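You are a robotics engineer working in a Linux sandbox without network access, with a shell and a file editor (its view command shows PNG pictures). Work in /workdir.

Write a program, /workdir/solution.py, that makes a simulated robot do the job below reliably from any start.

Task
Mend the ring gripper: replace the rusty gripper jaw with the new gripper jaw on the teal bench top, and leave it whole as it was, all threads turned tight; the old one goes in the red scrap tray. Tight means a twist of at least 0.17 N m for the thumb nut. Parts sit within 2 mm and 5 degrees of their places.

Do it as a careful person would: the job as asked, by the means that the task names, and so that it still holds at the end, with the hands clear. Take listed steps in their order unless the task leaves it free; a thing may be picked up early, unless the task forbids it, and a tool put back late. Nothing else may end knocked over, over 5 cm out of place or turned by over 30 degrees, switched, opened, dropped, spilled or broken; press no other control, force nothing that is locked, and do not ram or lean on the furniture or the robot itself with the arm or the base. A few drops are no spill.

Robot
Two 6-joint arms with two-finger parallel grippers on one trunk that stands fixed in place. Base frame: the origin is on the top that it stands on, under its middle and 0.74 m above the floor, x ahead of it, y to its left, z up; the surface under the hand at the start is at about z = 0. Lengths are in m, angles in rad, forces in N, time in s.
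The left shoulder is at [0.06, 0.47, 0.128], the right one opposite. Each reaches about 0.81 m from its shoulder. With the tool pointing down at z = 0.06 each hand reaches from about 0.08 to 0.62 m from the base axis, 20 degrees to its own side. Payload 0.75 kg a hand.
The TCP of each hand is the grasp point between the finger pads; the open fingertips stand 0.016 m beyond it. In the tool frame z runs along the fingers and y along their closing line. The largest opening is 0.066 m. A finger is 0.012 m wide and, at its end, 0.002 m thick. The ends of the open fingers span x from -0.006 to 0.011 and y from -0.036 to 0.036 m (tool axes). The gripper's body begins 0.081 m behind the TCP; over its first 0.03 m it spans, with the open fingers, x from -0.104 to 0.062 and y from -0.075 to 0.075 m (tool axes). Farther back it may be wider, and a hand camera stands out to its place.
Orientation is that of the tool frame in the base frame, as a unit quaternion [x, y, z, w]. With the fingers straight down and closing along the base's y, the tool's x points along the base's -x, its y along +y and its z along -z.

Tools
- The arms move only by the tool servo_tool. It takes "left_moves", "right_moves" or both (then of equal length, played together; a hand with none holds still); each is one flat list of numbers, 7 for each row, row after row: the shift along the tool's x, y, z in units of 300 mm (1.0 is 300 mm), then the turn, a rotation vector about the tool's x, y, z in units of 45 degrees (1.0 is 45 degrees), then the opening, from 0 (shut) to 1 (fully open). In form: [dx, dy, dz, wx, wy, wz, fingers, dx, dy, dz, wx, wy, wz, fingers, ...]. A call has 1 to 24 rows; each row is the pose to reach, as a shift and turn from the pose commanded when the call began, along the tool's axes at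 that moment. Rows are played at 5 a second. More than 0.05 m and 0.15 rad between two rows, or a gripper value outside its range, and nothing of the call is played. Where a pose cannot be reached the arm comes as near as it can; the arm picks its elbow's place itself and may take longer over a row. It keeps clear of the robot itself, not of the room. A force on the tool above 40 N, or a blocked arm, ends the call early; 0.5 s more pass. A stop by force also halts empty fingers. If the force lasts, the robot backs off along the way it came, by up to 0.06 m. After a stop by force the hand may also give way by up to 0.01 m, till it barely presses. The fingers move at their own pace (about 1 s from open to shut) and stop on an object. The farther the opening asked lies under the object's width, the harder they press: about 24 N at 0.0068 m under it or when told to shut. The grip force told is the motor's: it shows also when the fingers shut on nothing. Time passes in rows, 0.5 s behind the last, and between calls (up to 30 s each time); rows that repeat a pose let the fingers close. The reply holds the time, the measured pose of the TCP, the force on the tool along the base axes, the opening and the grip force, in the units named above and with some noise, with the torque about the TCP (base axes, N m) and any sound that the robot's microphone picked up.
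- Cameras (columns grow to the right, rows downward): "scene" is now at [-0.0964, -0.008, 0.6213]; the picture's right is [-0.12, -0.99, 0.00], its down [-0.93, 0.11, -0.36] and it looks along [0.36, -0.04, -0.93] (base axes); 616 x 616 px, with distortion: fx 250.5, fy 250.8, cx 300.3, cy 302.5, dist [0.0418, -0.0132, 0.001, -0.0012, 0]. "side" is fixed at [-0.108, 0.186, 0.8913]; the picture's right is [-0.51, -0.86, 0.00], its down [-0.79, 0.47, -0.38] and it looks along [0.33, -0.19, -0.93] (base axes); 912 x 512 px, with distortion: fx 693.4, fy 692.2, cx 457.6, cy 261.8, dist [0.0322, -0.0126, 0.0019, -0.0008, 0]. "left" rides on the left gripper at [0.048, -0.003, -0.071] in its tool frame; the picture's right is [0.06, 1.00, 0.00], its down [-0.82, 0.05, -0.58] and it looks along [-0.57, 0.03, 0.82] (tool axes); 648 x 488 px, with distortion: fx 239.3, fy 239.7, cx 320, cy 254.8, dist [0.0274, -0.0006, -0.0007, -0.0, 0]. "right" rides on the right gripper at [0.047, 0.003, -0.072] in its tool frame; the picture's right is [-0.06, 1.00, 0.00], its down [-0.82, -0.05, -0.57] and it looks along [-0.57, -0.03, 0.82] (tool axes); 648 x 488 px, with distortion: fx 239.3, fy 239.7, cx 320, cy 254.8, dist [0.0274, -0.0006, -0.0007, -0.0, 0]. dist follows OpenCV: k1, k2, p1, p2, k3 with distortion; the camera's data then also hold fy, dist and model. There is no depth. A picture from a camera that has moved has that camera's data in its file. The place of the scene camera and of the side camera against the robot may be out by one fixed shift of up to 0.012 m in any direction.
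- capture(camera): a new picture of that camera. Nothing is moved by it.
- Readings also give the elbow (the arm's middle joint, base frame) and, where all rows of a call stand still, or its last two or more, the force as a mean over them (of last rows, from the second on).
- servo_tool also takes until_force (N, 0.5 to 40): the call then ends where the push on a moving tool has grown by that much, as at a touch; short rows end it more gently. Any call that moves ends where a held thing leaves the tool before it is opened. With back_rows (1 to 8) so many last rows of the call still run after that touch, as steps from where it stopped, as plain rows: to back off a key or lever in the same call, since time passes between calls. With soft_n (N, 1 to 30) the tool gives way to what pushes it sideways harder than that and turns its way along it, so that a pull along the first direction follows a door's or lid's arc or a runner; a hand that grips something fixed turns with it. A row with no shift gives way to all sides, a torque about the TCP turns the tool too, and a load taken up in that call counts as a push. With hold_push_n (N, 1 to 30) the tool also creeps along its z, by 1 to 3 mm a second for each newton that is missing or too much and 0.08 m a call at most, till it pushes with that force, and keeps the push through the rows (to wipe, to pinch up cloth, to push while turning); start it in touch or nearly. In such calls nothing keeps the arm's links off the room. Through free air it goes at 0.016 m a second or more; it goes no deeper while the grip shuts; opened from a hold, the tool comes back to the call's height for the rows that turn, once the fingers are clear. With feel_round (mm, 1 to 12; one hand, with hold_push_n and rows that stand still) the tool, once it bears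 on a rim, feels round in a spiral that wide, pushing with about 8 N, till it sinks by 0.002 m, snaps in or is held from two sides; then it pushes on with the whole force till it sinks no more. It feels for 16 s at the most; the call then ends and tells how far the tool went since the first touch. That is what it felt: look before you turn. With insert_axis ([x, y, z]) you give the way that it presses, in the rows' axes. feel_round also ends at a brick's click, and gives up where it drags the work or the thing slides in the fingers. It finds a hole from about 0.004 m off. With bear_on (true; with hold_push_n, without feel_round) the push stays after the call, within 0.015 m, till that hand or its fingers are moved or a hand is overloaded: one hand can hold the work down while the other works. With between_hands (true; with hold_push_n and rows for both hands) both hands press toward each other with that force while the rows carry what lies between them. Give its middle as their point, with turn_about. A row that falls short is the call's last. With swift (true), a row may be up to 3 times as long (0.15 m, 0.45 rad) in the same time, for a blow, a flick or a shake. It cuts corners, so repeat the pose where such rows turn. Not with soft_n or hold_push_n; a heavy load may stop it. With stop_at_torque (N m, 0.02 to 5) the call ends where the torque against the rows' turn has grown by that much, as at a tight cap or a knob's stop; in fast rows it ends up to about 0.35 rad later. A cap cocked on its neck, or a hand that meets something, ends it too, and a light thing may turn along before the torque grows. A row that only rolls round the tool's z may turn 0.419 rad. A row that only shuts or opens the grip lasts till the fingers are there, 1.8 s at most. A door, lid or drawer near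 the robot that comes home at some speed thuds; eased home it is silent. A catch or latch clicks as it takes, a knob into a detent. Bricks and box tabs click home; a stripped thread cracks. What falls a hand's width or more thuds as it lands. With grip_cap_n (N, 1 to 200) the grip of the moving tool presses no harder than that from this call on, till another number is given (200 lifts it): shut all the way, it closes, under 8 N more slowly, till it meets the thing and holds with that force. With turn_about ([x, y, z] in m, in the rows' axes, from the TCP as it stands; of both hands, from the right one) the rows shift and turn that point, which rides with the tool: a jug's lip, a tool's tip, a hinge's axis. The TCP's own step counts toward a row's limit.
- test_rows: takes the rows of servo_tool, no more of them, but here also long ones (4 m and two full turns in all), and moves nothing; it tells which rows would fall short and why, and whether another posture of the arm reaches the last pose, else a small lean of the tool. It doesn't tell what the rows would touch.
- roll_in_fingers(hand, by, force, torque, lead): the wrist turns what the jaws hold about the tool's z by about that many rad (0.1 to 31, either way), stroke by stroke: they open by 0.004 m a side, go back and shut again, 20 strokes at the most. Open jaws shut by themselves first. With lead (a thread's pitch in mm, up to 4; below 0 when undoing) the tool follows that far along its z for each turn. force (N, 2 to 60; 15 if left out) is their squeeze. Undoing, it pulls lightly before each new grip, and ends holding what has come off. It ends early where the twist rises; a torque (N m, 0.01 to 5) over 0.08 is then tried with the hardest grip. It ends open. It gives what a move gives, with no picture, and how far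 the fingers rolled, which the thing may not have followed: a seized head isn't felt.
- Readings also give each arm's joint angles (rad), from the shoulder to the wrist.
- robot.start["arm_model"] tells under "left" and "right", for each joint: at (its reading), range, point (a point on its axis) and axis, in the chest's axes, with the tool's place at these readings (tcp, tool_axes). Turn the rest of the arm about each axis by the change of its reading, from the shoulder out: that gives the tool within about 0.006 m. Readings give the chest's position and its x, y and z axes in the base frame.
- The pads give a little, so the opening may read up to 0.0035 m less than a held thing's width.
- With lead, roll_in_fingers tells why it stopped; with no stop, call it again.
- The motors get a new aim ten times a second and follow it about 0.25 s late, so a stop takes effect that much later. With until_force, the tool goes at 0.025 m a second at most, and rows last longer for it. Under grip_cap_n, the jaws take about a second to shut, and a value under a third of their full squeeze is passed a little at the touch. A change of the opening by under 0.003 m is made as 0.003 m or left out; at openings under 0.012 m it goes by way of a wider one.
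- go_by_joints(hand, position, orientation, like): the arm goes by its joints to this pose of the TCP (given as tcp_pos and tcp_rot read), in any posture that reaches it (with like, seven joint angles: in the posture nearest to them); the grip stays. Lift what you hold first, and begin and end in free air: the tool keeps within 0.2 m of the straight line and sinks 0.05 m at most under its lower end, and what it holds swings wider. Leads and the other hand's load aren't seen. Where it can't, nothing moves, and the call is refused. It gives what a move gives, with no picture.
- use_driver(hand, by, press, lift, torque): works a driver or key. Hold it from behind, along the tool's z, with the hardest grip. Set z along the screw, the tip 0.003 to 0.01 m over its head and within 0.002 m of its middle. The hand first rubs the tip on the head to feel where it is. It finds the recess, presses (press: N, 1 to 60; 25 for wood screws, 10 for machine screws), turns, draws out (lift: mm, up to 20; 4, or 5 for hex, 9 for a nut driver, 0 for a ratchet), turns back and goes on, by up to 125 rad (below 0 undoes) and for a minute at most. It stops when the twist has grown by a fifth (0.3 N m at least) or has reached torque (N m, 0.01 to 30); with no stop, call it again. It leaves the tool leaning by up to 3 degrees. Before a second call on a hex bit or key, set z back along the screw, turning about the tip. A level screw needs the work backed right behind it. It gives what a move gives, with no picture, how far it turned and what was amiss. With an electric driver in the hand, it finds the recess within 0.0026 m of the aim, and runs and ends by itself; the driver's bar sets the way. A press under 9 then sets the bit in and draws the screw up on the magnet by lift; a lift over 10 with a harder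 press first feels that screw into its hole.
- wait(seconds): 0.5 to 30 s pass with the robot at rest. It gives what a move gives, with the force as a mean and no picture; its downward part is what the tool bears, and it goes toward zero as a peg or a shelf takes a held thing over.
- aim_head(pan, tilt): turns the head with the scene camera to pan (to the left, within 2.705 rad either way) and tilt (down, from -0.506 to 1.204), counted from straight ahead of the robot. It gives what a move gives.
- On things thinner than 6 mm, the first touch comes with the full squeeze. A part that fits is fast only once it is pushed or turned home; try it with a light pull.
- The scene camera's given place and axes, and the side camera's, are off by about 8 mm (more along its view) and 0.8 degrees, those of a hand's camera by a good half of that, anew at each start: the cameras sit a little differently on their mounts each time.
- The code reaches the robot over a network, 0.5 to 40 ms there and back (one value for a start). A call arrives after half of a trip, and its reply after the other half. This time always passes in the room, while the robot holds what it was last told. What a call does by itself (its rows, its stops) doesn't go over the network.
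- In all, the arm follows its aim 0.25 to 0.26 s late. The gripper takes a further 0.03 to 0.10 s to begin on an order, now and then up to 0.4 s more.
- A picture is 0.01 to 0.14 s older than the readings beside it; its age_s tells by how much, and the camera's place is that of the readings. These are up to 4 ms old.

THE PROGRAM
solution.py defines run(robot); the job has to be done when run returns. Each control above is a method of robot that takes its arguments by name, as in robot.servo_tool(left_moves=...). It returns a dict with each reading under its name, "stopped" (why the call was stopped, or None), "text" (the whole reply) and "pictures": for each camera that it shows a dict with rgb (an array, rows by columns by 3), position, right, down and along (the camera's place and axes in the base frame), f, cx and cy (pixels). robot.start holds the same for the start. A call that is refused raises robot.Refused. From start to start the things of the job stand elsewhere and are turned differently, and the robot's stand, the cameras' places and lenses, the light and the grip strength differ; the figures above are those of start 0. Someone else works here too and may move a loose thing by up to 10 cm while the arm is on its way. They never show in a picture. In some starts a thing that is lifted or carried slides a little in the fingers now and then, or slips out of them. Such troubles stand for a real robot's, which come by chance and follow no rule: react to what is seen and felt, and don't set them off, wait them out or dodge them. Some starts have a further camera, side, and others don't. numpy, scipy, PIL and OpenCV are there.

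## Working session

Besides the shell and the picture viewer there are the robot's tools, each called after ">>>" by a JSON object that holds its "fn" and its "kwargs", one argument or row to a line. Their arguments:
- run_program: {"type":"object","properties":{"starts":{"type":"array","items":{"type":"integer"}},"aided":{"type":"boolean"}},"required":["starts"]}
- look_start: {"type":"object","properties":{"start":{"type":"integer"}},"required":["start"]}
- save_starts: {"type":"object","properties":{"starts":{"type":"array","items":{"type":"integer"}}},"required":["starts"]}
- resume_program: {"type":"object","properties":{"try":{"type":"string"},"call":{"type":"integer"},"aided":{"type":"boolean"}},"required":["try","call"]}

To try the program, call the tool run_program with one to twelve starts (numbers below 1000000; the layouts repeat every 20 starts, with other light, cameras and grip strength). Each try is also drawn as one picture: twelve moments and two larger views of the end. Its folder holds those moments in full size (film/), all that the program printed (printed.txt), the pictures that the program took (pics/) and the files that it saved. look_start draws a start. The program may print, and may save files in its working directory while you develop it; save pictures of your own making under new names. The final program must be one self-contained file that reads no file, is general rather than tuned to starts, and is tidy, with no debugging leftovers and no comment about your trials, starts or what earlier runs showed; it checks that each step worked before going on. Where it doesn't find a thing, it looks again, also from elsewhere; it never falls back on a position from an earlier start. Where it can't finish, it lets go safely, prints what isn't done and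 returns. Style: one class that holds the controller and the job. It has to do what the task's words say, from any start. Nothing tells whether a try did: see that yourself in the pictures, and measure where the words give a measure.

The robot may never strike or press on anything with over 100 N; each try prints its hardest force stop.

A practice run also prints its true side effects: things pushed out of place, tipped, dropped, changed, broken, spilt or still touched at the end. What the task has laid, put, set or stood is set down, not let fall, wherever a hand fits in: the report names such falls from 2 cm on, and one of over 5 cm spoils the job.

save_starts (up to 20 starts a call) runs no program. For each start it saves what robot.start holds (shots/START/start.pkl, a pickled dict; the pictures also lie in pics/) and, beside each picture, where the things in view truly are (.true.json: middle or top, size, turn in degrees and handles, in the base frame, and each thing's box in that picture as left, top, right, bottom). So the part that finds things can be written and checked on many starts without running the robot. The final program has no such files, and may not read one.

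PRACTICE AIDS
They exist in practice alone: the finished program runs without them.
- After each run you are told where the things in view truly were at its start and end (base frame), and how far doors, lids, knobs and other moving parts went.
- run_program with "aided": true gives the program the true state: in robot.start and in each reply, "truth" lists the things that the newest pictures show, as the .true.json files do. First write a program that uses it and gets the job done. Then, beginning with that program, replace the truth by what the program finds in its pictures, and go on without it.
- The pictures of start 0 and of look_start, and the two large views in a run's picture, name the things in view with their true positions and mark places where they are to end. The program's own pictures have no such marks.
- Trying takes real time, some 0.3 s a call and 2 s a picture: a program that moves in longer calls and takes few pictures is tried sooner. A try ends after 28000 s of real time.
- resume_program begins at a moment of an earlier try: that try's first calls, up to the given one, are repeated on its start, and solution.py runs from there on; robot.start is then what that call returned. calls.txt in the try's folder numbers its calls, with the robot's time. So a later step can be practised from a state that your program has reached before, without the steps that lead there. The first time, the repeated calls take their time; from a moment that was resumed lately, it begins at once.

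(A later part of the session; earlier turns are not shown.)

```bash
cd /workdir && cat part3.py && sed -n 1,330p part4.py
```

```text
# ---- Arm kinematics ---------------------------------------------------------------------------
def forward(arm, angles):
    """Tool pose that the motors report at these angles, and its derivative by them."""
    pose, axes, points = np.eye(4), [], []
    for axis, point, change in zip(arm.axes, arm.points, angles - arm.rest_angles):
        axes.append(pose[:3, :3] @ axis)
        points.append(placed(pose, point))
        joint = frame(turn=axis * change)
        joint[:3, 3] = point - joint[:3, :3] @ point
        pose = pose @ joint
    pose = pose @ arm.rest_pose
    return pose, np.vstack([np.cross(axes, pose[:3, 3] - np.array(points)).T, np.transpose(axes)])


def inverse(arm, goal, angles):
    """Angles near the given ones at which the motors report goal, or None."""
    angles = np.array(angles, float)
    for _ in range(30):
        pose, slope = forward(arm, angles)
        miss = gap(pose, goal)
        if np.abs(miss).max() < 2e-5:
            return angles
        step = np.linalg.solve(slope.T @ slope + 1e-6 * np.eye(6), slope.T @ miss)
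        angles += step * min(1.0, 0.4 / np.abs(step).max())
    return None


def true_tool(arm, angles):
    """Where the tool really is at these joint readings, by what has been learnt about the arm."""
    return arm.shift @ arm.base @ forward(arm, angles + arm.offsets)[0]


def angles_for(arm, goal, spare=0.03):
    """Joint readings that put the tool truly at goal, elbow up and this far within the limits, or None."""
    goal = inv(arm.shift @ arm.base) @ goal
    angles = arm.rest_angles.copy()
    ahead, aim = arm.rest_pose[:2, 3] - arm.points[0, :2], goal[:2, 3] - arm.points[0, :2]
    angles[0] += arm.axes[0, 2] * wrapped(np.arctan2(aim[1], aim[0]) - np.arctan2(ahead[1], ahead[0]))
    angles[1:5] = 0.4, 1.3, 0.0, 1.45
    pose, slope = forward(arm, angles)
    angles[5] += slope[5, 5] * wrapped(np.arctan2(goal[1, 1], goal[0, 1]) - np.arctan2(pose[1, 1], pose[0, 1]))
    angles = inverse(arm, goal, angles)
    if angles is None:
        return None
    angles = wrapped(angles - arm.offsets)
    within = (angles > arm.limits[:, 0] + spare).all() and (angles < arm.limits[:, 1] - spare).all()
    return angles if within and abs(angles[3]) < 1.3 and angles[4] > 0.3 else None


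def straight_path(arm, angles, goal):
    """Joint angles along which the tool goes in a straight line to goal, or None."""
    end = angles_for(arm, goal)
    if end is None:
        return None
    start, path = true_tool(arm, angles)[:3, 3], []
    count = int(max(norm(goal[:3, 3] - start) / (25 * MM), np.abs(end - angles).max() / 0.3))
    for part in np.arange(1, count + 1) / (count + 1):
        between = angles + (end - angles) * part
        pose = true_tool(arm, between)
        pose[:3, 3] = start + (goal[:3, 3] - start) * part
        straight = inverse(arm, inv(arm.shift @ arm.base) @ pose, between + arm.offsets)
        path.append(between if straight is None else straight - arm.offsets)
    return path + [end]


def slope_at(arm, point=(0, 0, 0)):
    """How a point of the tool shifts and turns with each joint."""
    slope = np.kron(np.eye(2), arm.base[:3, :3]) @ forward(arm, arm.angles + arm.offsets)[1]
    slope[:3] += np.cross(slope[3:].T, true_tool(arm, arm.angles)[:3, :3] @ point).T
    return slope


def fine_step(arm, miss, tolerance, point):
    """The joint step that best makes up for a miss; joints scatter, so it uses only those that help more than that."""
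    slope, miss = slope_at(arm, point) / tolerance[:, None], miss / tolerance
    scatter = norm(slope, axis=0) * JERK
    options = []
    for chosen in map(list, itertools.product((False, True), repeat=6)):
        if any(chosen):
            step = np.zeros(6)
            step[chosen] = np.linalg.lstsq(slope[:, chosen], miss, rcond=None)[0]
            options.append((norm(miss - slope @ step) ** 2 + norm(scatter[chosen]) ** 2, step))
    return min(options, key=lambda option: option[0])[1]


def hand_balls(opening, load=None):
    """Balls (place in the tool's frame, radius) that stand for the hand and for what it holds."""
    finger = FINGER_BALLS + (0, opening / 2, 0, 0)
    corners = placed(load.held, load.kind.form.corners) if load else np.zeros((0, 3))
    return np.vstack([HAND_BALLS, finger, finger * (1, -1, 1, 1), np.c_[corners, np.zeros(len(corners))]])


def room(tool, balls, solids):
    """How far the balls keep from the solids [(shape, pose)]."""
    return min((distance_to(form, placed(inv(pose) @ tool, balls[:, :3])) - balls[:, 3]).min() for form, pose in solids)


def raised(tool, balls, level):
    """The tool pose lifted till all the balls are above level."""
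    return lifted(tool, max(0, level - (placed(tool, balls[:, :3])[:, 2] - balls[:, 3]).min()))


class RingGripperRepair:
    """The controller of both arms and the job they do."""

    def __init__(self, robot):
        self.robot = robot
        self.arms = [self.make_arm(hand) for hand in HANDS]
        self.read(robot.start)
        for arm in self.arms:
            arm.aim = arm.angles
        self.fixture, self.scene_mount, self.bare = SAME, SAME, None
        self.furniture = MAST + [(SHOULDER, standing(*arm.points[0, :2])) for arm in self.arms]
        self.nuts = [thing(f'thumb nut {i + 1}', NUT, 'brass', standing(*stud, NUT_SEAT)) for i, stud in enumerate(STUDS)]
        self.ring = thing('guard ring', RING, 'orange', standing(0, 0, RING_SEAT))
        self.cover = thing('jaw cover', COVER, 'steel', standing(0, 0, COVER_SEAT))
        self.jaws = [thing('jaw', JAW, 'steel', standing(0, 0, JAW_SEAT, slot) @ frame((JAW_RADIUS, 0, 0))) for slot in SLOTS]
        self.rusty_jaw, self.new_jaw = None, thing('new jaw', JAW, 'steel')
        self.tray = thing('scrap tray', TRAY, 'red')
        self.things = [*self.nuts, self.ring, self.cover, *self.jaws, self.new_jaw, self.tray]

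    # ---- The job --------------------------------------------------------------------------------
    def run(self):
        steps = [('find the ring gripper', self.prepare)]
        steps += [(f'take off the {part.name}', partial(self.take_off, part)) for part in (*self.nuts, self.ring, self.cover)]
        steps += [('find the rusty jaw', self.find_rust), ('put the rusty jaw in the tray', self.scrap)]
        steps += [(f'fit the {part.name}', partial(self.fit, part)) for part in (self.new_jaw, self.cover, self.ring)]
        steps += [(f'screw on the {nut.name}', partial(self.screw_on, nut)) for nut in self.nuts]
        steps += [('check the ring gripper', self.check_whole)]
        while steps and self.attempt(*steps[0]):
            steps.pop(0)
        self.attempt('get the hands clear', self.finish)
        print('Not done: ' + '; '.join(name for name, _ in steps) if steps else 'The ring gripper is mended.')

    def attempt(self, name, step, tries=10):
        for _ in range(tries):
            try:
                self.loosen_empty_hand()
                step()
                return True
            except Exception as trouble:
                print(f'Trying to {name}: {trouble}')
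        return False

    def prepare(self):
        for self.arm in self.arms:
            self.go(self.parking())
        self.survey()
        self.arm = min(self.arms, key=lambda arm: norm(arm.points[0, :2] - self.fixture[:2, 3]))
        self.use(self.arm)

    def take_off(self, part):
        if part.state == 'lost':
            self.find(part)
        if part.kind is NUT and part.state in ('home', 'threaded'):
            self.unscrew(part)
        if part.state != 'held' and centre_of(part.kind.form, part.pose)[2] > 45 * MM:
            self.fetch(part)
        if part.state == 'held':
            self.put_aside(part)

    def find_rust(self):
        for turn in (0, 90 * DEG, -90 * DEG):
            view = self.visit(self.fixture[:3, 3] + (0, 0, COVER_SEAT), turn)
            rust = tinted(view, 'rust')
            shares = [rust[covered(view, [(JAW.form, jaw.pose)]) & ~view.blind].sum() for jaw in self.jaws]
            if view.located and max(shares) > 150 + 3 * sorted(shares)[1]:
                self.rusty_jaw = self.jaws[int(np.argmax(shares))]
                self.rusty_jaw.name, self.rusty_jaw.tint = 'rusty jaw', 'rust'
                self.new_jaw.seat = self.rusty_jaw.seat
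                return
        raise Trouble('no jaw looks rustier than the others')

    def scrap(self):
        jaw, tray = self.rusty_jaw, self.tray
        for part in (tray, jaw):
            if part.state == 'lost':
                self.find(part)
        if not self.in_tray(jaw) or jaw.fallen and self.ways(jaw, JAW.grips + JAW.pinches, [jaw.pose], 1 * MM):
            goal = self.bring(jaw, [standing(*placed(tray.pose, (x * MM, 0, 0))[:2], TRAY_FLOOR, yaw)
                                    for x in (0, 25, -25) for yaw in np.arange(8) * TURN / 8])
            self.travel(lifted(goal, HOVER) @ inv(jaw.held))
            self.confirm(self.look(), tray)
            self.set_down(goal)
            self.leave(jaw)
        view = self.visit(tray.pose[:3, 3])
        self.confirm(view, tray)
        self.confirm(view, jaw)
        if not self.in_tray(jaw):
            raise Trouble('the rusty jaw is not in the tray')

    def in_tray(self, part):
        place = placed(inv(self.tray.pose), centre_of(part.kind.form, part.pose))
        return part.state == 'loose' and (np.abs(place) < np.array([60, 45, 36]) * MM).all()

    def fit(self, part):
        seat = self.fixture @ part.seat
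        self.bring(part, [seat])
        self.insert(part, seat)
        self.set_down(seat)
        self.look()
        if part.pose[2, 3] > seat[2, 3] + 3 * MM:
            raise Trouble(f'the {part.name} sticks above its seat')
        self.leave(part)
        if not self.sits(part):
            raise Trouble(f'the {part.name} does not sit in its place')
        part.state, part.pose = 'home', seat

    def check_whole(self):
        unsure = [*self.nuts, self.ring]
        for turn in (0, 120 * DEG, -120 * DEG):
            view = self.visit(self.fixture[:3, 3] + (0, 0, NUT_GRIP), turn)
            unsure = [part for part in unsure if not (view.located and self.follow(view, part) and self.sits(part))]
            if not unsure:
                return
        raise Trouble(f'the {unsure[0].name} is not seen in its place')

    def finish(self):
        if self.arm.load:
            self.put_aside(self.arm.load)
        self.travel(self.parking())

    def sits(self, part):
        miss = gap(part.pose, self.fixture @ part.seat)
        return norm(miss[:3]) < 2 * MM and norm(miss[3:5 if part.kind is NUT else 6]) < 4 * DEG

    # ---- Nuts -----------------------------------------------------------------------------------
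    def unscrew(self, nut):
        """Turns a nut off, stroke by stroke, and ends holding it."""
        first, last = self.wrist_span(nut)
        left = THREAD - self.reach_nut(nut, first)
        for count in range(40):
            stroke, ahead = last - first, 1 * MM
            if count < 2:
                stroke, ahead = min(stroke, 0.8 * (count + 1)), 3 * MM
            elif left > 0.6 * stroke * PITCH / TURN:
                stroke = min(stroke, left / PITCH * TURN - stroke / 2)
            self.grip_nut(nut, first, ahead)
            self.roll(stroke)
            left -= stroke / TURN * PITCH
            nut.pose = lifted(self.fixture @ nut.seat, min(THREAD - left, THREAD))
            if left < 2 * PITCH and self.comes_off(nut):
                self.lift(nut)
                return
            self.let_go(NUT_OPENING)
            if left < -2 * PITCH:
                break
        raise Trouble(f'the {nut.name} does not come off')

    def screw_on(self, nut):
        if nut.state != 'threaded':
            self.bring(nut, [self.fixture @ nut.seat @ standing(0, 0, 0, yaw) for yaw in np.arange(12) * TURN / 12])
        first, last = self.wrist_span(nut)
        if nut.state == 'held':
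            self.start_thread(nut, first, last)
            left = THREAD - (last - first) / TURN * PITCH
        else:
            left = self.reach_nut(nut, last) - 0.6 * MM
        while left > -3 * PITCH:
            stroke = min(last - first, max(left, 0) / PITCH * TURN + 1.7)
            self.grip_nut(nut, last, 1 * MM)
            met_seat = self.roll(-stroke, stop_at_torque=SEATING_TORQUE)['stopped']
            self.let_go(NUT_OPENING)
            left -= stroke / TURN * PITCH
            if (met_seat or left < -1.5 * PITCH) and self.tighten(nut, (first + last) / 2):
                nut.pose = self.fixture @ nut.seat
                self.leave(nut)
                nut.state = 'threaded'
                if not self.sits(nut):
                    raise Trouble(f'the {nut.name} is tight above its seat')
                nut.state, nut.pose = 'home', self.fixture @ nut.seat
                return
        raise Trouble(f'the {nut.name} does not get tight')

    def start_thread(self, nut, first, last):
        """Sets the held nut on its stud and turns it till a light pull no longer lifts it."""
        self.insert(nut, standing(*(self.fixture @ nut.seat)[:3, 3], last - heading(inv(nut.held))))
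        self.roll(first - last)
        if self.comes_off(nut):
            self.lift(nut)
            self.put_aside(nut)
            raise Trouble(f'the thread of the {nut.name} did not take')
        self.let_go(NUT_OPENING)
        nut.state = 'threaded'

    def tighten(self, nut, yaw):
        """Quick, short strokes that end with the fingers slipping; tells whether the nut stood up to them."""
        torques = []
        for _ in range(6):
            self.grip_nut(nut, yaw + 0.2, 3 * MM)
            torques.append(self.roll(-0.4)[self.arm.hand + '_wrist_torque'][2])
            self.let_go(NUT_OPENING)
        return np.mean(torques[2:]) > TIGHT_TORQUE

    def wrist_span(self, nut):
        """The first and last heading of the longest turn that the hand has room for over a nut's stud."""
        place, step = np.r_[(self.fixture @ nut.seat)[:2, 3], NUT_GRIP], TURN / 36
        free = [self.access(self.arm, pointing_down(place, i * step), hand_balls(NUT_OPENING), nut) > MARGIN for i in range(36)]
        runs = [(len(list(itertools.takewhile(bool, np.roll(free, -i)))), i) for i in range(36)]
        length, start = max(runs)
        if length < 10:
            raise Trouble(f'there is no room to turn the {nut.name}')
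        return start * step, (start + length - 1) * step

    def over_nut(self, nut, yaw, ahead):
        return pointing_down(np.r_[(self.fixture @ nut.seat)[:2, 3], NUT_GRIP], yaw) @ frame((-ahead, 0, 0))

    def reach_nut(self, nut, yaw):
        """Brings the open fingers down round a nut on its stud; returns how high it stands over its seat."""
        tool = self.over_nut(nut, yaw, 1 * MM)
        self.set_fingers(NUT_OPENING)
        self.travel(lifted(tool, 35 * MM))
        self.confirm(self.look(), nut)
        if not self.over_seat(nut, nut.pose, 4 * MM):
            nut.state = 'loose'
            raise Trouble(f'the {nut.name} is not on its stud')
        seat = self.fixture @ nut.seat
        height = 0.0 if nut.state == 'home' else np.clip(nut.pose[2, 3] - seat[2, 3], 0, THREAD)
        nut.pose = lifted(seat, height)
        self.lower(tool)
        self.look()
        nut.state = 'threaded'
        return height

    def grip_nut(self, nut, yaw, ahead):
        arm, tool = self.arm, self.over_nut(nut, yaw, ahead)
        angles = angles_for(arm, tool)
        if angles is None:
            raise Trouble(f'the wrist does not reach round the {nut.name}')
        self.roll((angles[5] - arm.angles[5]) * np.sign(slope_at(arm)[5, 5]))
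        self.trim(tool, tolerances(0.9, 1.8, 1.2, 4))
        self.grip(nut, NUT.grips[0])

    def comes_off(self, nut):
        """Pulls lightly at the gripped nut, and tells whether it follows."""
        before = self.tool()
        self.dip(self.arm.angles, -8 * MM)
        if self.tool()[2, 3] < before[2, 3] + 2 * MM:
            return False
        if nut.state != 'held':
            nut.pose = lifted(self.fixture @ nut.seat, THREAD)
            self.take(nut, before)
        return True

    # ---- Handling parts -------------------------------------------------------------------------
    def bring(self, part, goals):
        """Gets a part into a hand that can take it to one of the goals, if need be by way of the bench."""
        wanted = self.ways(part, part.kind.grips, goals[:1] if part.kind is NUT else goals, MARGIN)
        for _ in range(6):
            if part.state != 'held':
                self.fetch(part, wanted)
            balls = hand_balls(part.hold.opening, part)
            for goal in goals if self.well_held(part) else ():
                if self.access(self.arm, goal @ inv(part.held), balls, part) > MARGIN / 2:
                    return goal
            self.put_aside(part, wanted)
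        raise Trouble(f'no grip takes the {part.name} to its place')

    def well_held(self, part):
        miss = gap(part.held, inv(part.hold.pose))
        if part.kind is NUT:
            straight = norm(miss[:2]) < 2.5 * MM and norm(part.held[:2, 2]) < 4 * DEG
        else:
            straight = norm(miss[:2]) < 6 * MM and norm(miss[3:]) < 12 * DEG
        return part.seen and part.hold.rank == 0 and straight and abs(miss[2]) < 7 * MM

    def gripping(self, part, pose, hold):
        """The tool pose of a hold on a part, with the finger tips kept off what the part lies on."""
        floor = placed(pose, part.kind.form.corners)[:, 2].min()
        return raised(pose @ hold.pose, hand_balls(hold.opening), floor + 1.5 * MM)

    def ways(self, part, holds, poses, margin):
        """The pairs of arm and hold that keep this margin at one of these poses of a part; the best come first."""
        ways = []
        for arm, hold in itertools.product(self.arms, holds):
            spare, tool = max(((self.access(arm, tool, hand_balls(hold.opening), part), tool) for tool in
                               (self.gripping(part, pose, hold) for pose in poses)), key=lambda one: one[0])
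            if spare > margin:
                wound = angles_for(arm, tool)[5] * arm.axes[5, 2] * (part.kind is NUT)
                stretch = max(norm(tool[:2, 3] - arm.points[0, :2]) - np.mean(REACH), 0)
                ease = min(spare, 2 * MARGIN) + (3 * (arm is self.arm) + wound) * MM - stretch / 10
                ways.append(Record(arm=arm, hold=hold, order=(spare < 1 * MM, hold.rank, -ease)))
        return sorted(ways, key=lambda way: way.order)

    def fetch(self, part, wanted=()):
        """Picks a part up, in one of the wanted ways if it can, and in another way after each miss."""
        if part.state == 'lost':
            self.find(part)
        ways = self.ways(part, part.kind.grips + part.kind.pinches, [part.pose], -2.5 * MM)
        if not ways:
            part.state = 'lost' if part.state == 'loose' else part.state
            raise Trouble(f'no hand gets at the {part.name}')
        useful = lambda way: any(way.arm is one.arm and way.hold is one.hold for one in wanted)
        ways.sort(key=lambda way: (way.order[0], not useful(way), useful(way) and way.arm is not wanted[0].arm))
        way = ways[part.misses // 2 % len(ways)]
        hold, part.misses = way.hold, part.misses + 1
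        self.use(way.arm)
        self.set_fingers(hold.opening)
        self.travel(lifted(self.gripping(part, part.pose, hold), HOVER))
        self.confirm(self.look(), part)
        if self.access(way.arm, self.gripping(part, part.pose, hold), hand_balls(hold.opening), part) < -3.5 * MM:
            raise Trouble(f'the {part.name} lies out of the reach of the fingers')
        self.lower(self.gripping(part, part.pose, hold))
        self.confirm(self.look(), part)
        self.trim(self.gripping(part, part.pose, hold), tolerances(0.7, 1.5, 1, 1.2))
        self.grip(part, hold)
        part.misses = 0
        if part.kind is not NUT or not self.over_seat(part, part.pose, 4 * MM):
            self.take(part, self.tool())
        elif not self.comes_off(part):
            part.state = 'threaded'
            raise Trouble(f'the {part.name} is still on its thread')
        self.lift(part)

    def grip(self, part, hold):
        self.set_fingers(0)
        if abs(self.arm.opening - hold.width) > 3 * MM:
            raise Trouble(f'the fingers did not shut on the {part.name}')
        part.hold = hold

    def take(self, part, tool):
        self.arm.load, part.state, part.held = part, 'held', inv(tool) @ part.pose

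    def lift(self, part):
        self.go(lifted(self.tool(), 25 * MM), pace=5 * MM)
        self.look()

    def put_aside(self, part, wanted=()):
        """Sets the held part down on a free piece of the bench, as upright as it can, and where it can be taken again."""
        arm, balls = self.arm, hand_balls(part.hold.opening + 12 * MM, part)
        places = self.free_places(part.kind.space, [arm] + [way.arm for way in wanted[:1]])
```

```bash
cd /workdir && sed -n 330,895p part4.py | head -c 29000
```

```text
        places = self.free_places(part.kind.space, [arm] + [way.arm for way in wanted[:1]])
        poses = [self.laid(part, yaw) for yaw in heading(self.tool()) + np.arange(8) * TURN / 8]
        for margin, place in itertools.product((2 * MARGIN, MARGIN / 2), places):
            goals = [frame(place) @ pose for pose in poses]
            goals = [goal for goal in goals if self.access(arm, goal @ inv(part.held), balls, part) > margin]
            for goal in sorted(goals, key=lambda goal: abs(angles_for(arm, goal @ inv(part.held))[5] - arm.angles[5])):
                if self.can_retake(part, goal, wanted, margin):
                    self.travel(lifted(goal, HOVER) @ inv(part.held))
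                    self.look()
                    self.set_down(goal)
                    self.leave(part)
                    return
        raise Trouble(f'there is no room for the {part.name} on the bench')

    def laid(self, part, yaw):
        """The most upright pose in which the held part can be laid on the bench by a hand with about this heading."""
        pose = pointing_down((0, 0, 0), yaw) @ part.held
        tilts = [tilt for tilt in part.kind.tilts if abs(tilt - tilt_of(pose)) < LEAN] or [tilt_of(pose)]
        return grounded(part.kind.form, tipped(pose, tilts[0]))

    def can_retake(self, part, pose, wanted, margin):
        if tilt_of(pose) > SLANT:
            righting = [hold for hold in part.kind.pinches if hold.rank * DEG < tilt_of(pose) - SLANT]
            return bool(self.ways(part, righting, [pose], margin))
        return not wanted or any(self.access(way.arm, pose @ way.hold.pose, hand_balls(way.hold.opening), part) > margin
                                 for way in wanted)

    def set_down(self, goal):
        """Lowers the held part till it rests at goal."""
        self.lower(self.before_landing(goal, CLEAR + 1 * MM))
        self.land(self.arm.load.pose[2, 3] - goal[2, 3] + 2.5 * MM)

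    def leave(self, part):
        """Lets go of a part, draws back and looks whether it has stayed."""
        self.let_go(part.hold.opening + 10 * MM)
        part.state, part.fallen = 'loose', False
        self.go(lifted(self.tool(), 35 * MM), pace=12 * MM)
        self.confirm(self.look(), part)

    def insert(self, part, seat):
        """Feels the held part past the heights at which it may stick, measuring it anew before each touch."""
        self.travel(lifted(seat, 40 * MM) @ inv(part.held))
        self.look()
        for catch in part.kind.catches:
            goal = lifted(seat, catch)
            self.lower(self.before_landing(goal, CLEAR))
            for attempt in range(16):
                bias = 0.25 * MM * np.sqrt(max(attempt - 1, 0)) * np.array([np.cos(2.4 * attempt), np.sin(2.4 * attempt), 0])
                self.line_up(frame(bias) @ goal)
                if not self.well_held(part):
                    raise Trouble(f'the {part.name} has slid in the fingers')
                self.land(CLEAR + 3.5 * MM)
                if part.pose[2, 3] < goal[2, 3] - 1.6 * MM:
                    self.look()
                    if part.pose[2, 3] < goal[2, 3] - 1 * MM:
                        break
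                self.dip(self.arm.angles, -CLEAR - 1 * MM)
            else:
                raise Trouble(f'the {part.name} does not go in')

    def line_up(self, goal):
        """Brings the held part to where a short landing takes it to goal."""
        part = self.arm.load
        for _ in range(3):
            self.look()
            tool, point = self.before_landing(goal, CLEAR), part.held[:3, 3]
            if self.trim(tool, part.kind.tolerance, point, tries=0):
                return
            self.trim(tool, part.kind.tolerance, point)

    def before_landing(self, goal, height):
        """The tool pose from which the shoulder alone lowers the held part by height to goal."""
        held = self.arm.load.held
        way = slope_at(self.arm, held[:3, 3])[:, 1]
        return nudged(goal, way * height / way[2]) @ inv(held)

    # ---- Finding things -------------------------------------------------------------------------
    def survey(self):
        """Finds the ring gripper, the mast and the leaflet with the scene camera."""
        parts = self.assembly()
        for aim in (None, (0, 1.2), (0.7, 1.1), (-0.7, 1.1), (0, 0.8)):
            if aim:
                self.read(self.robot.aim_head(pan=aim[0], tilt=aim[1]))
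            view = self.scene_view()
            guesses = [standing(*place[:2], 0, yaw) for place in patches(view, tinted(view, 'orange'), (15, 200), RING_SEAT)
                       for yaw in np.arange(36) * TURN / 36]
            fit = best_fit(view, parts, guesses, spread((0.01, 0.01, 0.008), np.radians((0.8, 0.8, 8))), (), 8, 6)
            if fit.share > 0.62:
                break
        else:
            raise Trouble('the ring gripper is nowhere to be seen')
        given, level = view.pose, standing(*fit.pose[:2, 3], 0, yaw_of(fit.pose))
        view.pose = level @ inv(fit.pose) @ view.pose
        centring = inv(find_mast(view))
        view.pose, self.fixture = centring @ view.pose, centring @ level
        self.scene_mount = self.scene_mount @ inv(given) @ view.pose
        for part in self.things:
            if part.state == 'home':
                part.pose = self.fixture @ part.seat
        bench = shown(view, cv2.medianBlur(tinted(view, 'teal').astype(np.uint8), 5) > 0, BENCH_GRID)
        self.bare = cv2.distanceTransform(np.pad(bench, 1).astype(np.uint8), cv2.DIST_L2, 5)[1:-1, 1:-1] * 10 * MM
        self.discover(view, self.tray)
        leaflet = find_leaflet(view, covered(view, self.solids(), 3))
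        self.furniture = self.furniture[:4] + ([] if leaflet is None else [(LEAFLET, leaflet)])

    def scene_view(self):
        view = make_view(self.robot.capture(camera='scene')['pictures']['scene'])
        view.pose = view.pose @ self.scene_mount
        return view

    def free_places(self, space, arms):
        """Places of bare bench, this wide around; first those near the hand and in easy reach of the arms."""
        places = BENCH_GRID[::2, ::2][self.bare[::2, ::2] > space]
        for form, pose in self.solids(self.arm.load):
            places = places[distance_to(form, placed(inv(pose), places * (1, 1, 0) + (0, 0, pose[2, 3]))) > space]
        strain = np.array([np.abs(norm(places[:, :2] - arm.points[0, :2], axis=1) - np.mean(REACH)) for arm in arms])
        cost = sum(norm(places[:, :2] - pose[:2, 3], axis=1) for pose in (self.tool(), self.fixture))
        cost += 4 * np.maximum(strain - 60 * MM, 0).sum(0) + 4 * np.maximum(0.06 - places[:, 0], 0)
        cost += 4 * np.maximum(0.17 - norm(places, axis=1), 0)
        return [places[i] for i in np.argsort(cost) if strain[:, i].max() < np.ptp(REACH) / 2]

    def find(self, part):
        """Looks for a thing where it was last, then where its colour shows, then all over the bench."""
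        def places():
            if part.pose is not None:
                yield part.pose[:3, 3] * (1, 1, 0)
                yield from self.sightings(view, part)[:2] if view else ()
            if not self.arm.load:
                self.travel(self.parking())
            yield from self.sightings(self.scene_view(), part)[:4]
            yield from placed(self.fixture, circle(0, 0, 0, 80 * MM, 6)[:, :3])
            yield from itertools.product((0.3, 0.12, -0.03), (0.3, 0.15, 0, -0.15, -0.3), (0,))

        part.state, view = 'lost', None
        for place in map(np.array, places()):
            if self.viewpoint(place):
                view = self.visit(place)
                if self.discover(view, part):
                    return
        raise Trouble(f'the {part.name} is nowhere to be seen')

    def viewpoint(self, place, turn=0.0):
        """An arm and a pose of its hand from which the camera sees place past the fingers, or None."""
        for arm in sorted(self.arms, key=lambda arm: arm is not self.arm)[:1 if self.arm.load else 2]:
            way, balls = place[:2] - arm.points[0, :2], hand_balls(FULL_OPENING, arm.load)
            yaws = np.arctan2(way[1], way[0]) + turn + np.radians([0, 45, -45, 90, -90, 135, -135, 180])
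            for back, yaw in itertools.product((-0.02, 0.02) if arm.load else (0.02, -0.03, 0.09), yaws):
                tool = pointing_down(place, yaw) @ frame((back, 0, 0))
                tool = raised(tool, balls, max(self.level(), place[2] + HOVER))
                eye, target = placed(inv(self.fixture), [placed(tool, arm.mount[:3, 3]), place + (0, 0, 10 * MM)])
                in_view = norm(target[:2]) < 60 * MM or not hidden(target[None], eye, BODY)[0]
                if in_view and self.access(arm, tool, balls, None) > 3 * MARGIN:
                    return arm, tool
        return None

    def visit(self, place, turn=0.0):
        found = self.viewpoint(place, turn)
        if not found:
            raise Trouble('no hand gets near enough for a look')
        self.use(found[0])
        self.travel(found[1])
        if not self.arm.load:
            self.set_fingers(FULL_OPENING)
        return self.look()

    def sightings(self, view, part):
        """Places where the view shows a patch of a thing's colour that is no other known thing."""
        alike = [(other.kind.form, other.pose) for other in self.things
                 if other is not part and other.state != 'lost' and (other.tint == part.tint or part.tint == 'steel')]
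        alike += self.furniture + [(BODY, self.fixture)] * (part.tint == 'steel')
        return patches(view, tinted(view, part.tint) & ~covered(view, alike, 3), part.kind.area, 15 * MM)

    def discover(self, view, part):
        """Fits a thing, in each way it can lie, to the patches of its colour and to where it was last."""
        kind, eye, others, places = part.kind, view.pose[:3, 3], self.solids(part), []
        rays = [(place - eye) / (place[2] - eye[2]) for place in self.sightings(view, part)[:3]]
        for floor in kind.floors:
            spots = [eye + ray * (floor + 15 * MM - eye[2]) for ray in rays]
            spots += [] if part.pose is None else [centre_of(kind.form, part.pose)]
            places += [(*spot[:2], floor) for spot in spots
                       if floor == 0 or room(frame((*spot[:2], floor)), np.zeros((1, 4)), others) < 15 * MM]
        yaw, fits = yaw_of(part.pose) if kind.holes else 0, []
        for poses in kind.rests:
            guesses = [standing(*place, yaw) @ pose for place in places for pose in poses]
            fit = best_fit(view, [(kind.form, SAME)], guesses, self.doubt_about(poses[0], 6 * MM, 8 * DEG), others,
                           50 if kind.holes else 24)
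            if fit.count and self.is_free(part, fit.pose):
                fits.append(fit)
        return bool(fits) and self.accept(self.refine(view, part, max(fits, key=merit), 60 * DEG), part)

    def follow(self, view, part):
        """Measures a thing that is about where it was."""
        shapes, others, doubt = [(part.kind.form, SAME)], self.solids(part), self.doubt_about(part.pose, 3 * MM, 4 * DEG)
        fit = max(fit_pose(view, shapes, part.pose, doubt, others),
                  best_fit(view, shapes, [part.pose], doubt, others, 25), key=merit)
        return self.accept(self.refine(view, part, fit, 12 * DEG), part)

    def refine(self, view, part, fit, yaw_span):
        """Tries whether a poorly fitting thing rather leans, or lies higher or lower, and finds a flange's yaw."""
        form, others = part.kind.form, self.solids(part)
        centre = frame(centre_of(form, SAME))
        tilts = [(0, 0, 0), *np.vstack([circle(0, 0, 0, tilt * DEG, 8)[:, :3] for tilt in (7, 15)])]
        for _ in range(3):
            if part.kind.holes:
                fit = match_holes(view, form, fit, self.doubt_about(fit.pose, 3 * MM, 4 * DEG), others, yaw_span)
            if fit.share > 0.74 or part.kind is TRAY:
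                break
            guesses = [lifted(fit.pose @ centre @ frame(turn=tilt) @ inv(centre), rise * MM)
                       for tilt in tilts for rise in (-5, 0, 5)]
            rival = best_fit(view, [(form, SAME)], guesses, spread(3 * MM, 4 * DEG), others, 30, 8)
            if better(fit, rival, 0.06) is fit:
                break
            fit = rival
        return fit

    def doubt_about(self, pose, shift, yaw):
        """What stands upright stands truly so; what has fallen over may lean on something."""
        tilt = 0.7 * DEG if min(tilt_of(pose), np.pi - tilt_of(pose)) < 3 * DEG else 4 * DEG
        return spread((shift, shift, 2 * MM), (tilt, tilt, yaw))

    def is_free(self, part, pose):
        """Tells that no other thing of the same kind is known to be at this pose."""
        form = part.kind.form
        return all(norm(centre_of(form, pose) - centre_of(form, other.pose)) > 12 * MM for other in self.things
                   if other.kind is part.kind and other is not part and other.state != 'lost')

    def accept(self, fit, part):
        if fit.share < 0.58 or fit.count < 25 or not self.is_free(part, fit.pose):
            return False
        part.pose = fit.pose
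        if part.state == 'lost':
            part.state = 'loose'
        return True

    def confirm(self, view, part):
        """Makes sure that a thing is still where the hand expects it."""
        if part.state == 'home':
            if not view.located:
                raise Trouble('the ring gripper does not show in the picture')
        elif not self.follow(view, part):
            part.state = 'lost'
            self.discover(view, part)
            raise Trouble(f'the {part.name} is not where it was')

    # ---- Room -----------------------------------------------------------------------------------
    def assembly(self):
        return [(BODY, SAME)] + [(part.kind.form, part.seat) for part in self.things if part.state == 'home']

    def solids(self, without=None):
        return [(BODY, self.fixture)] + [(part.kind.form, part.pose) for part in self.things
                                         if part is not without and part.state != 'lost']

    def level(self):
        """The height at which things can be carried over all that stands on the bench."""
        return OVERHEAD + max(placed(pose, form.corners)[:, 2].max() for form, pose in self.solids(self.arm.load))

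    def access(self, arm, tool, balls, part):
        """The room that an arm keeps, from all but the part it deals with, as it comes straight down to this pose."""
        if -tool[2, 2] < np.cos(LEAN) or abs(tool[2, 1]) > np.sin(SLANT) \
                or not REACH[0] < norm(tool[:2, 3] - arm.points[0, :2]) < REACH[1]:
            return -1.0
        top = raised(tool, balls, self.level())
        if angles_for(arm, tool, 0.1) is None or angles_for(arm, top, 0.1) is None:
            return -1.0
        made_for_it = part is None or self.over_seat(part, tool @ pointing_down((0, 0, 0), 0), 12 * MM)
        solids = self.furniture + ([] if made_for_it else self.solids(part))
        return min(room(lifted(tool, height), balls, solids) for height in np.linspace(0, top[2, 3] - tool[2, 3], 3))

    def over_seat(self, part, pose, distance):
        """Tells whether a pose is about upright and within this distance of the plumb line through the part's seat."""
        return part.seat is not None and tilt_of(pose) < 15 * DEG \
            and norm(pose[:2, 3] - (self.fixture @ part.seat)[:2, 3]) < distance

    def parking(self):
        return pointing_down((0.24, 0.96 * self.arm.points[0, 1], 0.29), 0)

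    # ---- Readings and calibration ---------------------------------------------------------------
    def make_arm(self, hand):
        start = self.robot.start
        model = start['arm_model'][hand]
        chest, tool = frame(start['chest position']), frame(model['tcp'])
        chest[:3, :3], tool[:3, :3] = np.transpose(start['chest axes']), np.transpose(model['tool_axes'])
        rest = frame((chest @ tool)[:3, 3], turn_of(chest @ tool))
        axes = np.array(model['axis'])[JOINTS] @ chest[:3, :3].T
        errors = np.r_[np.radians([1, 1, 1, 2.5, 2.5, 2.5]),                      # offsets of the joints,
                       np.array([8, 8, 2]) * MM, np.radians([0.2, 0.2, 1.5]),     # pose of the arm's base,
                       [0.7 * MM] * 3, [0.3 * DEG] * 3]                           # and of the camera on the hand
        return Record(hand=hand, axes=axes / norm(axes, axis=1, keepdims=True), rest_pose=rest,
                      points=placed(chest, np.array(model['point'])[JOINTS]), rest_angles=np.array(model['at'])[JOINTS],
                      limits=np.array(model['range'])[JOINTS], mount=inv(rest) @ make_view(start['pictures'][hand]).pose,
                      offsets=np.zeros(6), base=SAME, shift=SAME, doubt=np.diag(errors ** 2), lessons=[], mount_known=False,
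                      sag=np.zeros(6), friction=FRICTION, grip=1.0, load=None)

    def read(self, reply):
        for arm in self.arms:
            x, y, z, w = reply[arm.hand + '_tcp_rot']
            sine = norm((x, y, z))
            pose = frame(reply[arm.hand + '_tcp_pos'], np.array((x, y, z)) * 2 * np.arctan2(sine, w) / max(sine, 1e-9))
            encoders = np.array(reply[arm.hand + '_joint angles'])[JOINTS]
            angles = inverse(arm, pose, encoders)
            arm.angles = encoders if angles is None or np.abs(angles - encoders).max() > 0.03 else angles
            arm.opening = reply[arm.hand + '_width']
            if arm.load:
                arm.load.pose = true_tool(arm, arm.angles) @ arm.load.held
        return reply

    def tool(self):
        return true_tool(self.arm, self.arm.angles)

    def use(self, arm):
        """Makes arm the working one, parks the other, and calibrates it if that is still to do."""
        if arm is not self.arm:
            self.travel(self.parking())
            self.arm = arm
        if len(arm.lessons) < 3:
            self.calibrate()

    def calibrate(self):
        """Looks at the ring gripper from several sides, to learn how far the arm's readings are off."""
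        arm, balls = self.arm, hand_balls(FULL_OPENING)
        way = self.fixture[:2, 3] - arm.points[0, :2]
        toward, way = np.arctan2(way[1], way[0]), way / norm(way)
        self.set_fingers(FULL_OPENING)
        for back, height, turn in ((0.06, 0.19, 0), (0.02, 0.17, 65), (0.02, 0.16, -65), (0.13, 0.15, 0),
                                   (0.09, 0.17, 30), (0.09, 0.17, -30), (0.02, 0.16, 0)):
            poses = (pointing_down(np.r_[self.fixture[:2, 3] - more * way, height if arm.lessons else 0.19], toward + turn * DEG)
                     for more in back + np.arange(0, 0.2, 0.02))
            tool = next((pose for pose in poses if self.access(arm, pose, balls, None) > 35 * MM), None)
            if tool is not None and len(arm.lessons) < 4:
                self.travel(tool)
                self.look()
        if len(arm.lessons) < 3:
            raise Trouble(f'the {arm.hand} hand does not make out the ring gripper')

    def look(self):
        """A picture from the working hand; what the hand holds and how it stands to the ring gripper are measured."""
        arm = self.arm
        view = make_view(self.robot.capture(camera=arm.hand)['pictures'][arm.hand])
        if not arm.mount_known:
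            self.find_mount(view)
        view.pose = self.tool() @ arm.mount
        mask_fingers(view, self.tool(), arm.opening)
        if arm.load:
            self.watch_load(view)
        view.located = arm.mount_known and self.locate(view)
        if arm.load:
            arm.load.pose = self.tool() @ arm.load.held
        return view

    def find_mount(self, view):
        """Measures, from the outline of the open fingers, how the camera sits on the hand."""
        arm, view.pose = self.arm, SAME
        fit = fit_pose(view, [(finger_shape(arm.opening), inv(arm.mount))], SAME, spread(5 * MM, 0.5 * DEG),
                       reaches=(25, 18, 12, 8, 5, 3, 2, 2))
        if fit.share > 0.75:
            arm.mount, arm.mount_known = arm.mount @ inv(fit.pose), True

    def watch_load(self, view):
        """Measures how the held part sits in the fingers."""
        part, tool = self.arm.load, self.tool()
        shapes, others = [(part.kind.form, SAME)], self.solids(part)
        doubt = spread(np.array([1, 0.7, 2]) * MM, np.radians([0.7, 1.5, 1.5]), tool)
        fit, *slid = (fit_pose(view, shapes, lifted(part.pose, -slide * MM), doubt, others) for slide in (0, 3.5, 7, -3.5))
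        fit = better(fit, max(slid, key=merit), 0.03)
        if fit.share < 0.72:
            pivoted = [tool @ frame((0, 0, z * MM), (0, pitch * DEG, 0)) @ part.held
                       for z in range(-8, 21, 2) for pitch in (0, -6, 6, -13, 13)]
            fit = better(fit, best_fit(view, shapes, pivoted, doubt, others, 14, 10), 0.07)
        if part.kind.holes:
            fit = match_holes(view, part.kind.form, fit, doubt, others, 12 * DEG)
        part.seen = fit.share > 0.58
        if part.seen:
            part.pose, part.held = fit.pose, inv(tool) @ fit.pose

    def locate(self, view):
        """Corrects the pose of a hand's picture by the ring gripper in it, and learns the arm's errors from that."""
        arm, parts, centre = self.arm, self.assembly(), self.fixture[:3, 3]
        others = [(part.kind.form, part.pose) for part in self.things if part.state not in ('home', 'lost')]
        given, tool = view.pose, inv(arm.shift) @ self.tool()
        view.pose = tool @ arm.mount

        def about_fixture(point, axes=SAME):
            lever = np.eye(6)
            lever[:3, 3:] = np.cross(np.eye(3), centre - point).T
            return lever @ np.kron(np.eye(2), axes[:3, :3])

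        at_tool = about_fixture(tool[:3, 3])
        effect = np.hstack([at_tool @ slope_at(arm), about_fixture(arm.base[:3, 3]), about_fixture(view.pose[:3, 3], view.pose)])
        doubt = effect @ arm.doubt @ effect.T + at_tool @ spread(0.7 * MM, 0.2 * DEG) @ at_tool.T
        starts, reaches = [self.fixture], (5, 3, 2, 2)
        if len(arm.lessons) < 3:
            starts, reaches = [], (12, 9, 6, 4, 3, 2, 2)
            for turned in (self.fixture @ standing(0, 0, 0, yaw) for yaw in np.radians([0, -5, 5])):
                edges = visible_edges(view, parts, turned, others)
                if len(edges.points) > 30:
                    middle = edges.spots.mean(0)
                    here, there = on_level(view, [middle, middle + best_shift(view, edges, 55)[0]], 50 * MM)
                    starts.append(frame(there - here) @ turned)
        fit = max((fit_pose(view, parts, self.fixture, doubt, others, reaches, start) for start in starts), key=merit, default=None)
        if fit is None or fit.share < 0.55 or fit.count < (18 if len(arm.lessons) > 2 else 60):
            view.pose = given
            return False
        view.pose = self.fixture @ inv(fit.pose) @ view.pose
        if not arm.load and all(np.abs(arm.angles - angles).max() > 0.08 for angles in arm.lessons):
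            gain = arm.doubt @ effect.T @ inv(doubt)
            change = gain @ gap(self.fixture, self.fixture @ inv(fit.pose) @ self.fixture)
            arm.doubt = arm.doubt - gain @ (doubt - fit.doubt) @ gain.T
            arm.offsets, arm.base = arm.offsets + change[:6], nudged(arm.base, change[6:12])
            arm.mount = arm.mount @ frame(change[12:15], change[15:])
            arm.lessons.append(arm.angles)
        arm.shift = view.pose @ inv(self.tool() @ arm.mount) @ arm.shift
        return True

    # ---- Moving ---------------------------------------------------------------------------------
    def travel(self, goal):
        """Goes up, across at a height that clears the things on the bench, round what is taller, and down to goal."""
        arm = self.arm
        balls, slack = hand_balls(arm.opening, arm.load), 0 if len(arm.lessons) > 1 else 20 * MM
        if norm(gap(self.tool(), goal)[[0, 1, 3, 4, 5]] / (1, 1, 20, 20, 20)) < 6 * MM:
            return self.go(goal)
        up, over = (raised(pose, balls, self.level() + slack) for pose in (self.tool(), goal))
        if up[2, 3] > self.tool()[2, 3] + 3 * MM:
            self.go(up)
        spare, path = -1, None
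        for route in self.routes(over):
            rooms = [room(true_tool(arm, angles), balls, self.furniture) for angles in [arm.angles] + route]
            squeeze = min(rooms) - min(rooms[0], rooms[-1], 3 * MARGIN + slack)
            if squeeze > spare:
                spare, path = squeeze, route
            if spare > -2 * MM:
                break
        if spare < -15 * MM:
            raise Trouble(f'the {arm.hand} hand finds no way to {np.round(goal[:3, 3], 2)}')
        self.run_joints(path)
        if over[2, 3] > goal[2, 3] + 1 * MM:
            self.go(goal)

    def routes(self, goal):
        """Paths of joint angles to goal: the straight one, then ever longer ones that turn the hand at a place between."""
        arm, start = self.arm, self.tool()
        ends = np.array([start[:3, 3], goal[:3, 3]])
        places = BENCH_GRID[::5, ::5].reshape(-1, 3) + (0, 0, ends[:, 2].max())
        places = places[np.abs(norm(places[:, :2] - arm.points[0, :2], axis=1) - np.mean(REACH)) < 0.12]
        places = places[np.argsort(norm(places[:, None] - ends, axis=2).sum(1))[:40]]
        for stops in [[]] + [[frame(place - pose[:3, 3]) @ pose for pose in (start, goal)] for place in places]:
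            path = [arm.angles]
            for stop in stops + [goal]:
                leg = path and straight_path(arm, path[-1], stop)
                path = leg and path + leg
            if path:
                yield path[1:]

    def go(self, goal, pace=30 * MM):
        path = straight_path(self.arm, self.arm.angles, goal)
        if path is None:
            raise Trouble(f'the {self.arm.hand} hand cannot reach {np.round(goal[:3, 3], 2)}')
        self.run_joints(path, pace)

    def lower(self, goal):
        """Goes straight down to goal in short steps, and stops where something is in the way."""
        drop = self.tool()[2, 3] - goal[2, 3]
        for height in np.linspace(drop, 0, max(2, int(drop / (12 * MM)) + 2))[1:]:
            step = lifted(goal, height)
            self.go(step, pace=6 * MM)
            if self.tool()[2, 3] > step[2, 3] + 4.5 * MM and self.land(2 * MM):
                self.go(lifted(self.tool(), 10 * MM))
                raise Trouble('something is in the way')

    def trim(self, goal, tolerance, point=(0, 0, 0), tries=4):
        """Brings a point of the tool within tolerance of its place at goal; tells whether it got there."""
        for attempt in range(tries + 1):
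            miss = gap(self.tool() @ frame(point), goal @ frame(point))
            if (np.abs(miss) < tolerance).all():
                return True
            if attempt < tries:
                self.run_joints([self.arm.angles + fine_step(self.arm, miss, tolerance, point)])
        return False

    def dip(self, angles, depth):
        """Lowers the tool from these angles, or raises it, by the shoulder alone: the other joints stay at rest."""
        arm, shoulder = self.arm, np.eye(6)[1]
        turn = -depth / slope_at(arm)[2, 1]
        self.play([angles + arm.sag + shoulder * (turn + np.sign(turn) * arm.friction[1])])

    def land(self, most):
        """Lowers the tool gently, by so much at most; tells whether something has stopped it."""
        angles, height, lever = self.arm.angles, self.tool()[2, 3], abs(slope_at(self.arm)[2, 1])
        for depth in lever * np.arange(0.7 * GIVE, most / lever + 3 * GIVE, 0.45 * GIVE):
            self.dip(angles, depth)
            sunk = height - self.tool()[2, 3]
            if sunk > most or depth - sunk > lever * GIVE * (1 if sunk > 0.7 * MM else 2):
                return sunk <= most
        return True

    def roll(self, angle, **options):
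        """Turns the wrist anticlockwise, as seen from above."""
        arm, count = self.arm, int(np.ceil(abs(angle) / 0.401))
        step = np.eye(6)[5] * angle * np.sign(slope_at(arm)[5, 5])
        return self.play([arm.aim + step * (i + 1) / max(count, 1) for i in range(max(count, 1))], **options)

    def let_go(self, opening):
        """Takes the strain off the joints and opens the fingers."""
        arm = self.arm
        self.play([arm.angles + arm.sag])
        arm.load = None
        self.set_fingers(opening)

    def loosen_empty_hand(self):
        if self.arm.grip == 0 and not self.arm.load:
            self.let_go(max(self.arm.opening + 12 * MM, NUT_OPENING))

    def set_fingers(self, opening):
        grip = min(opening / FULL_OPENING, 1.0)
        if grip != self.arm.grip:
            self.arm.grip = grip
            self.play([self.arm.aim] * 2)

    def run_joints(self, path, pace=30 * MM):
        """Moves through joint angles, leading each moving joint by its friction, and learns that lead."""
        arm, aims, way = self.arm, [], np.zero
```

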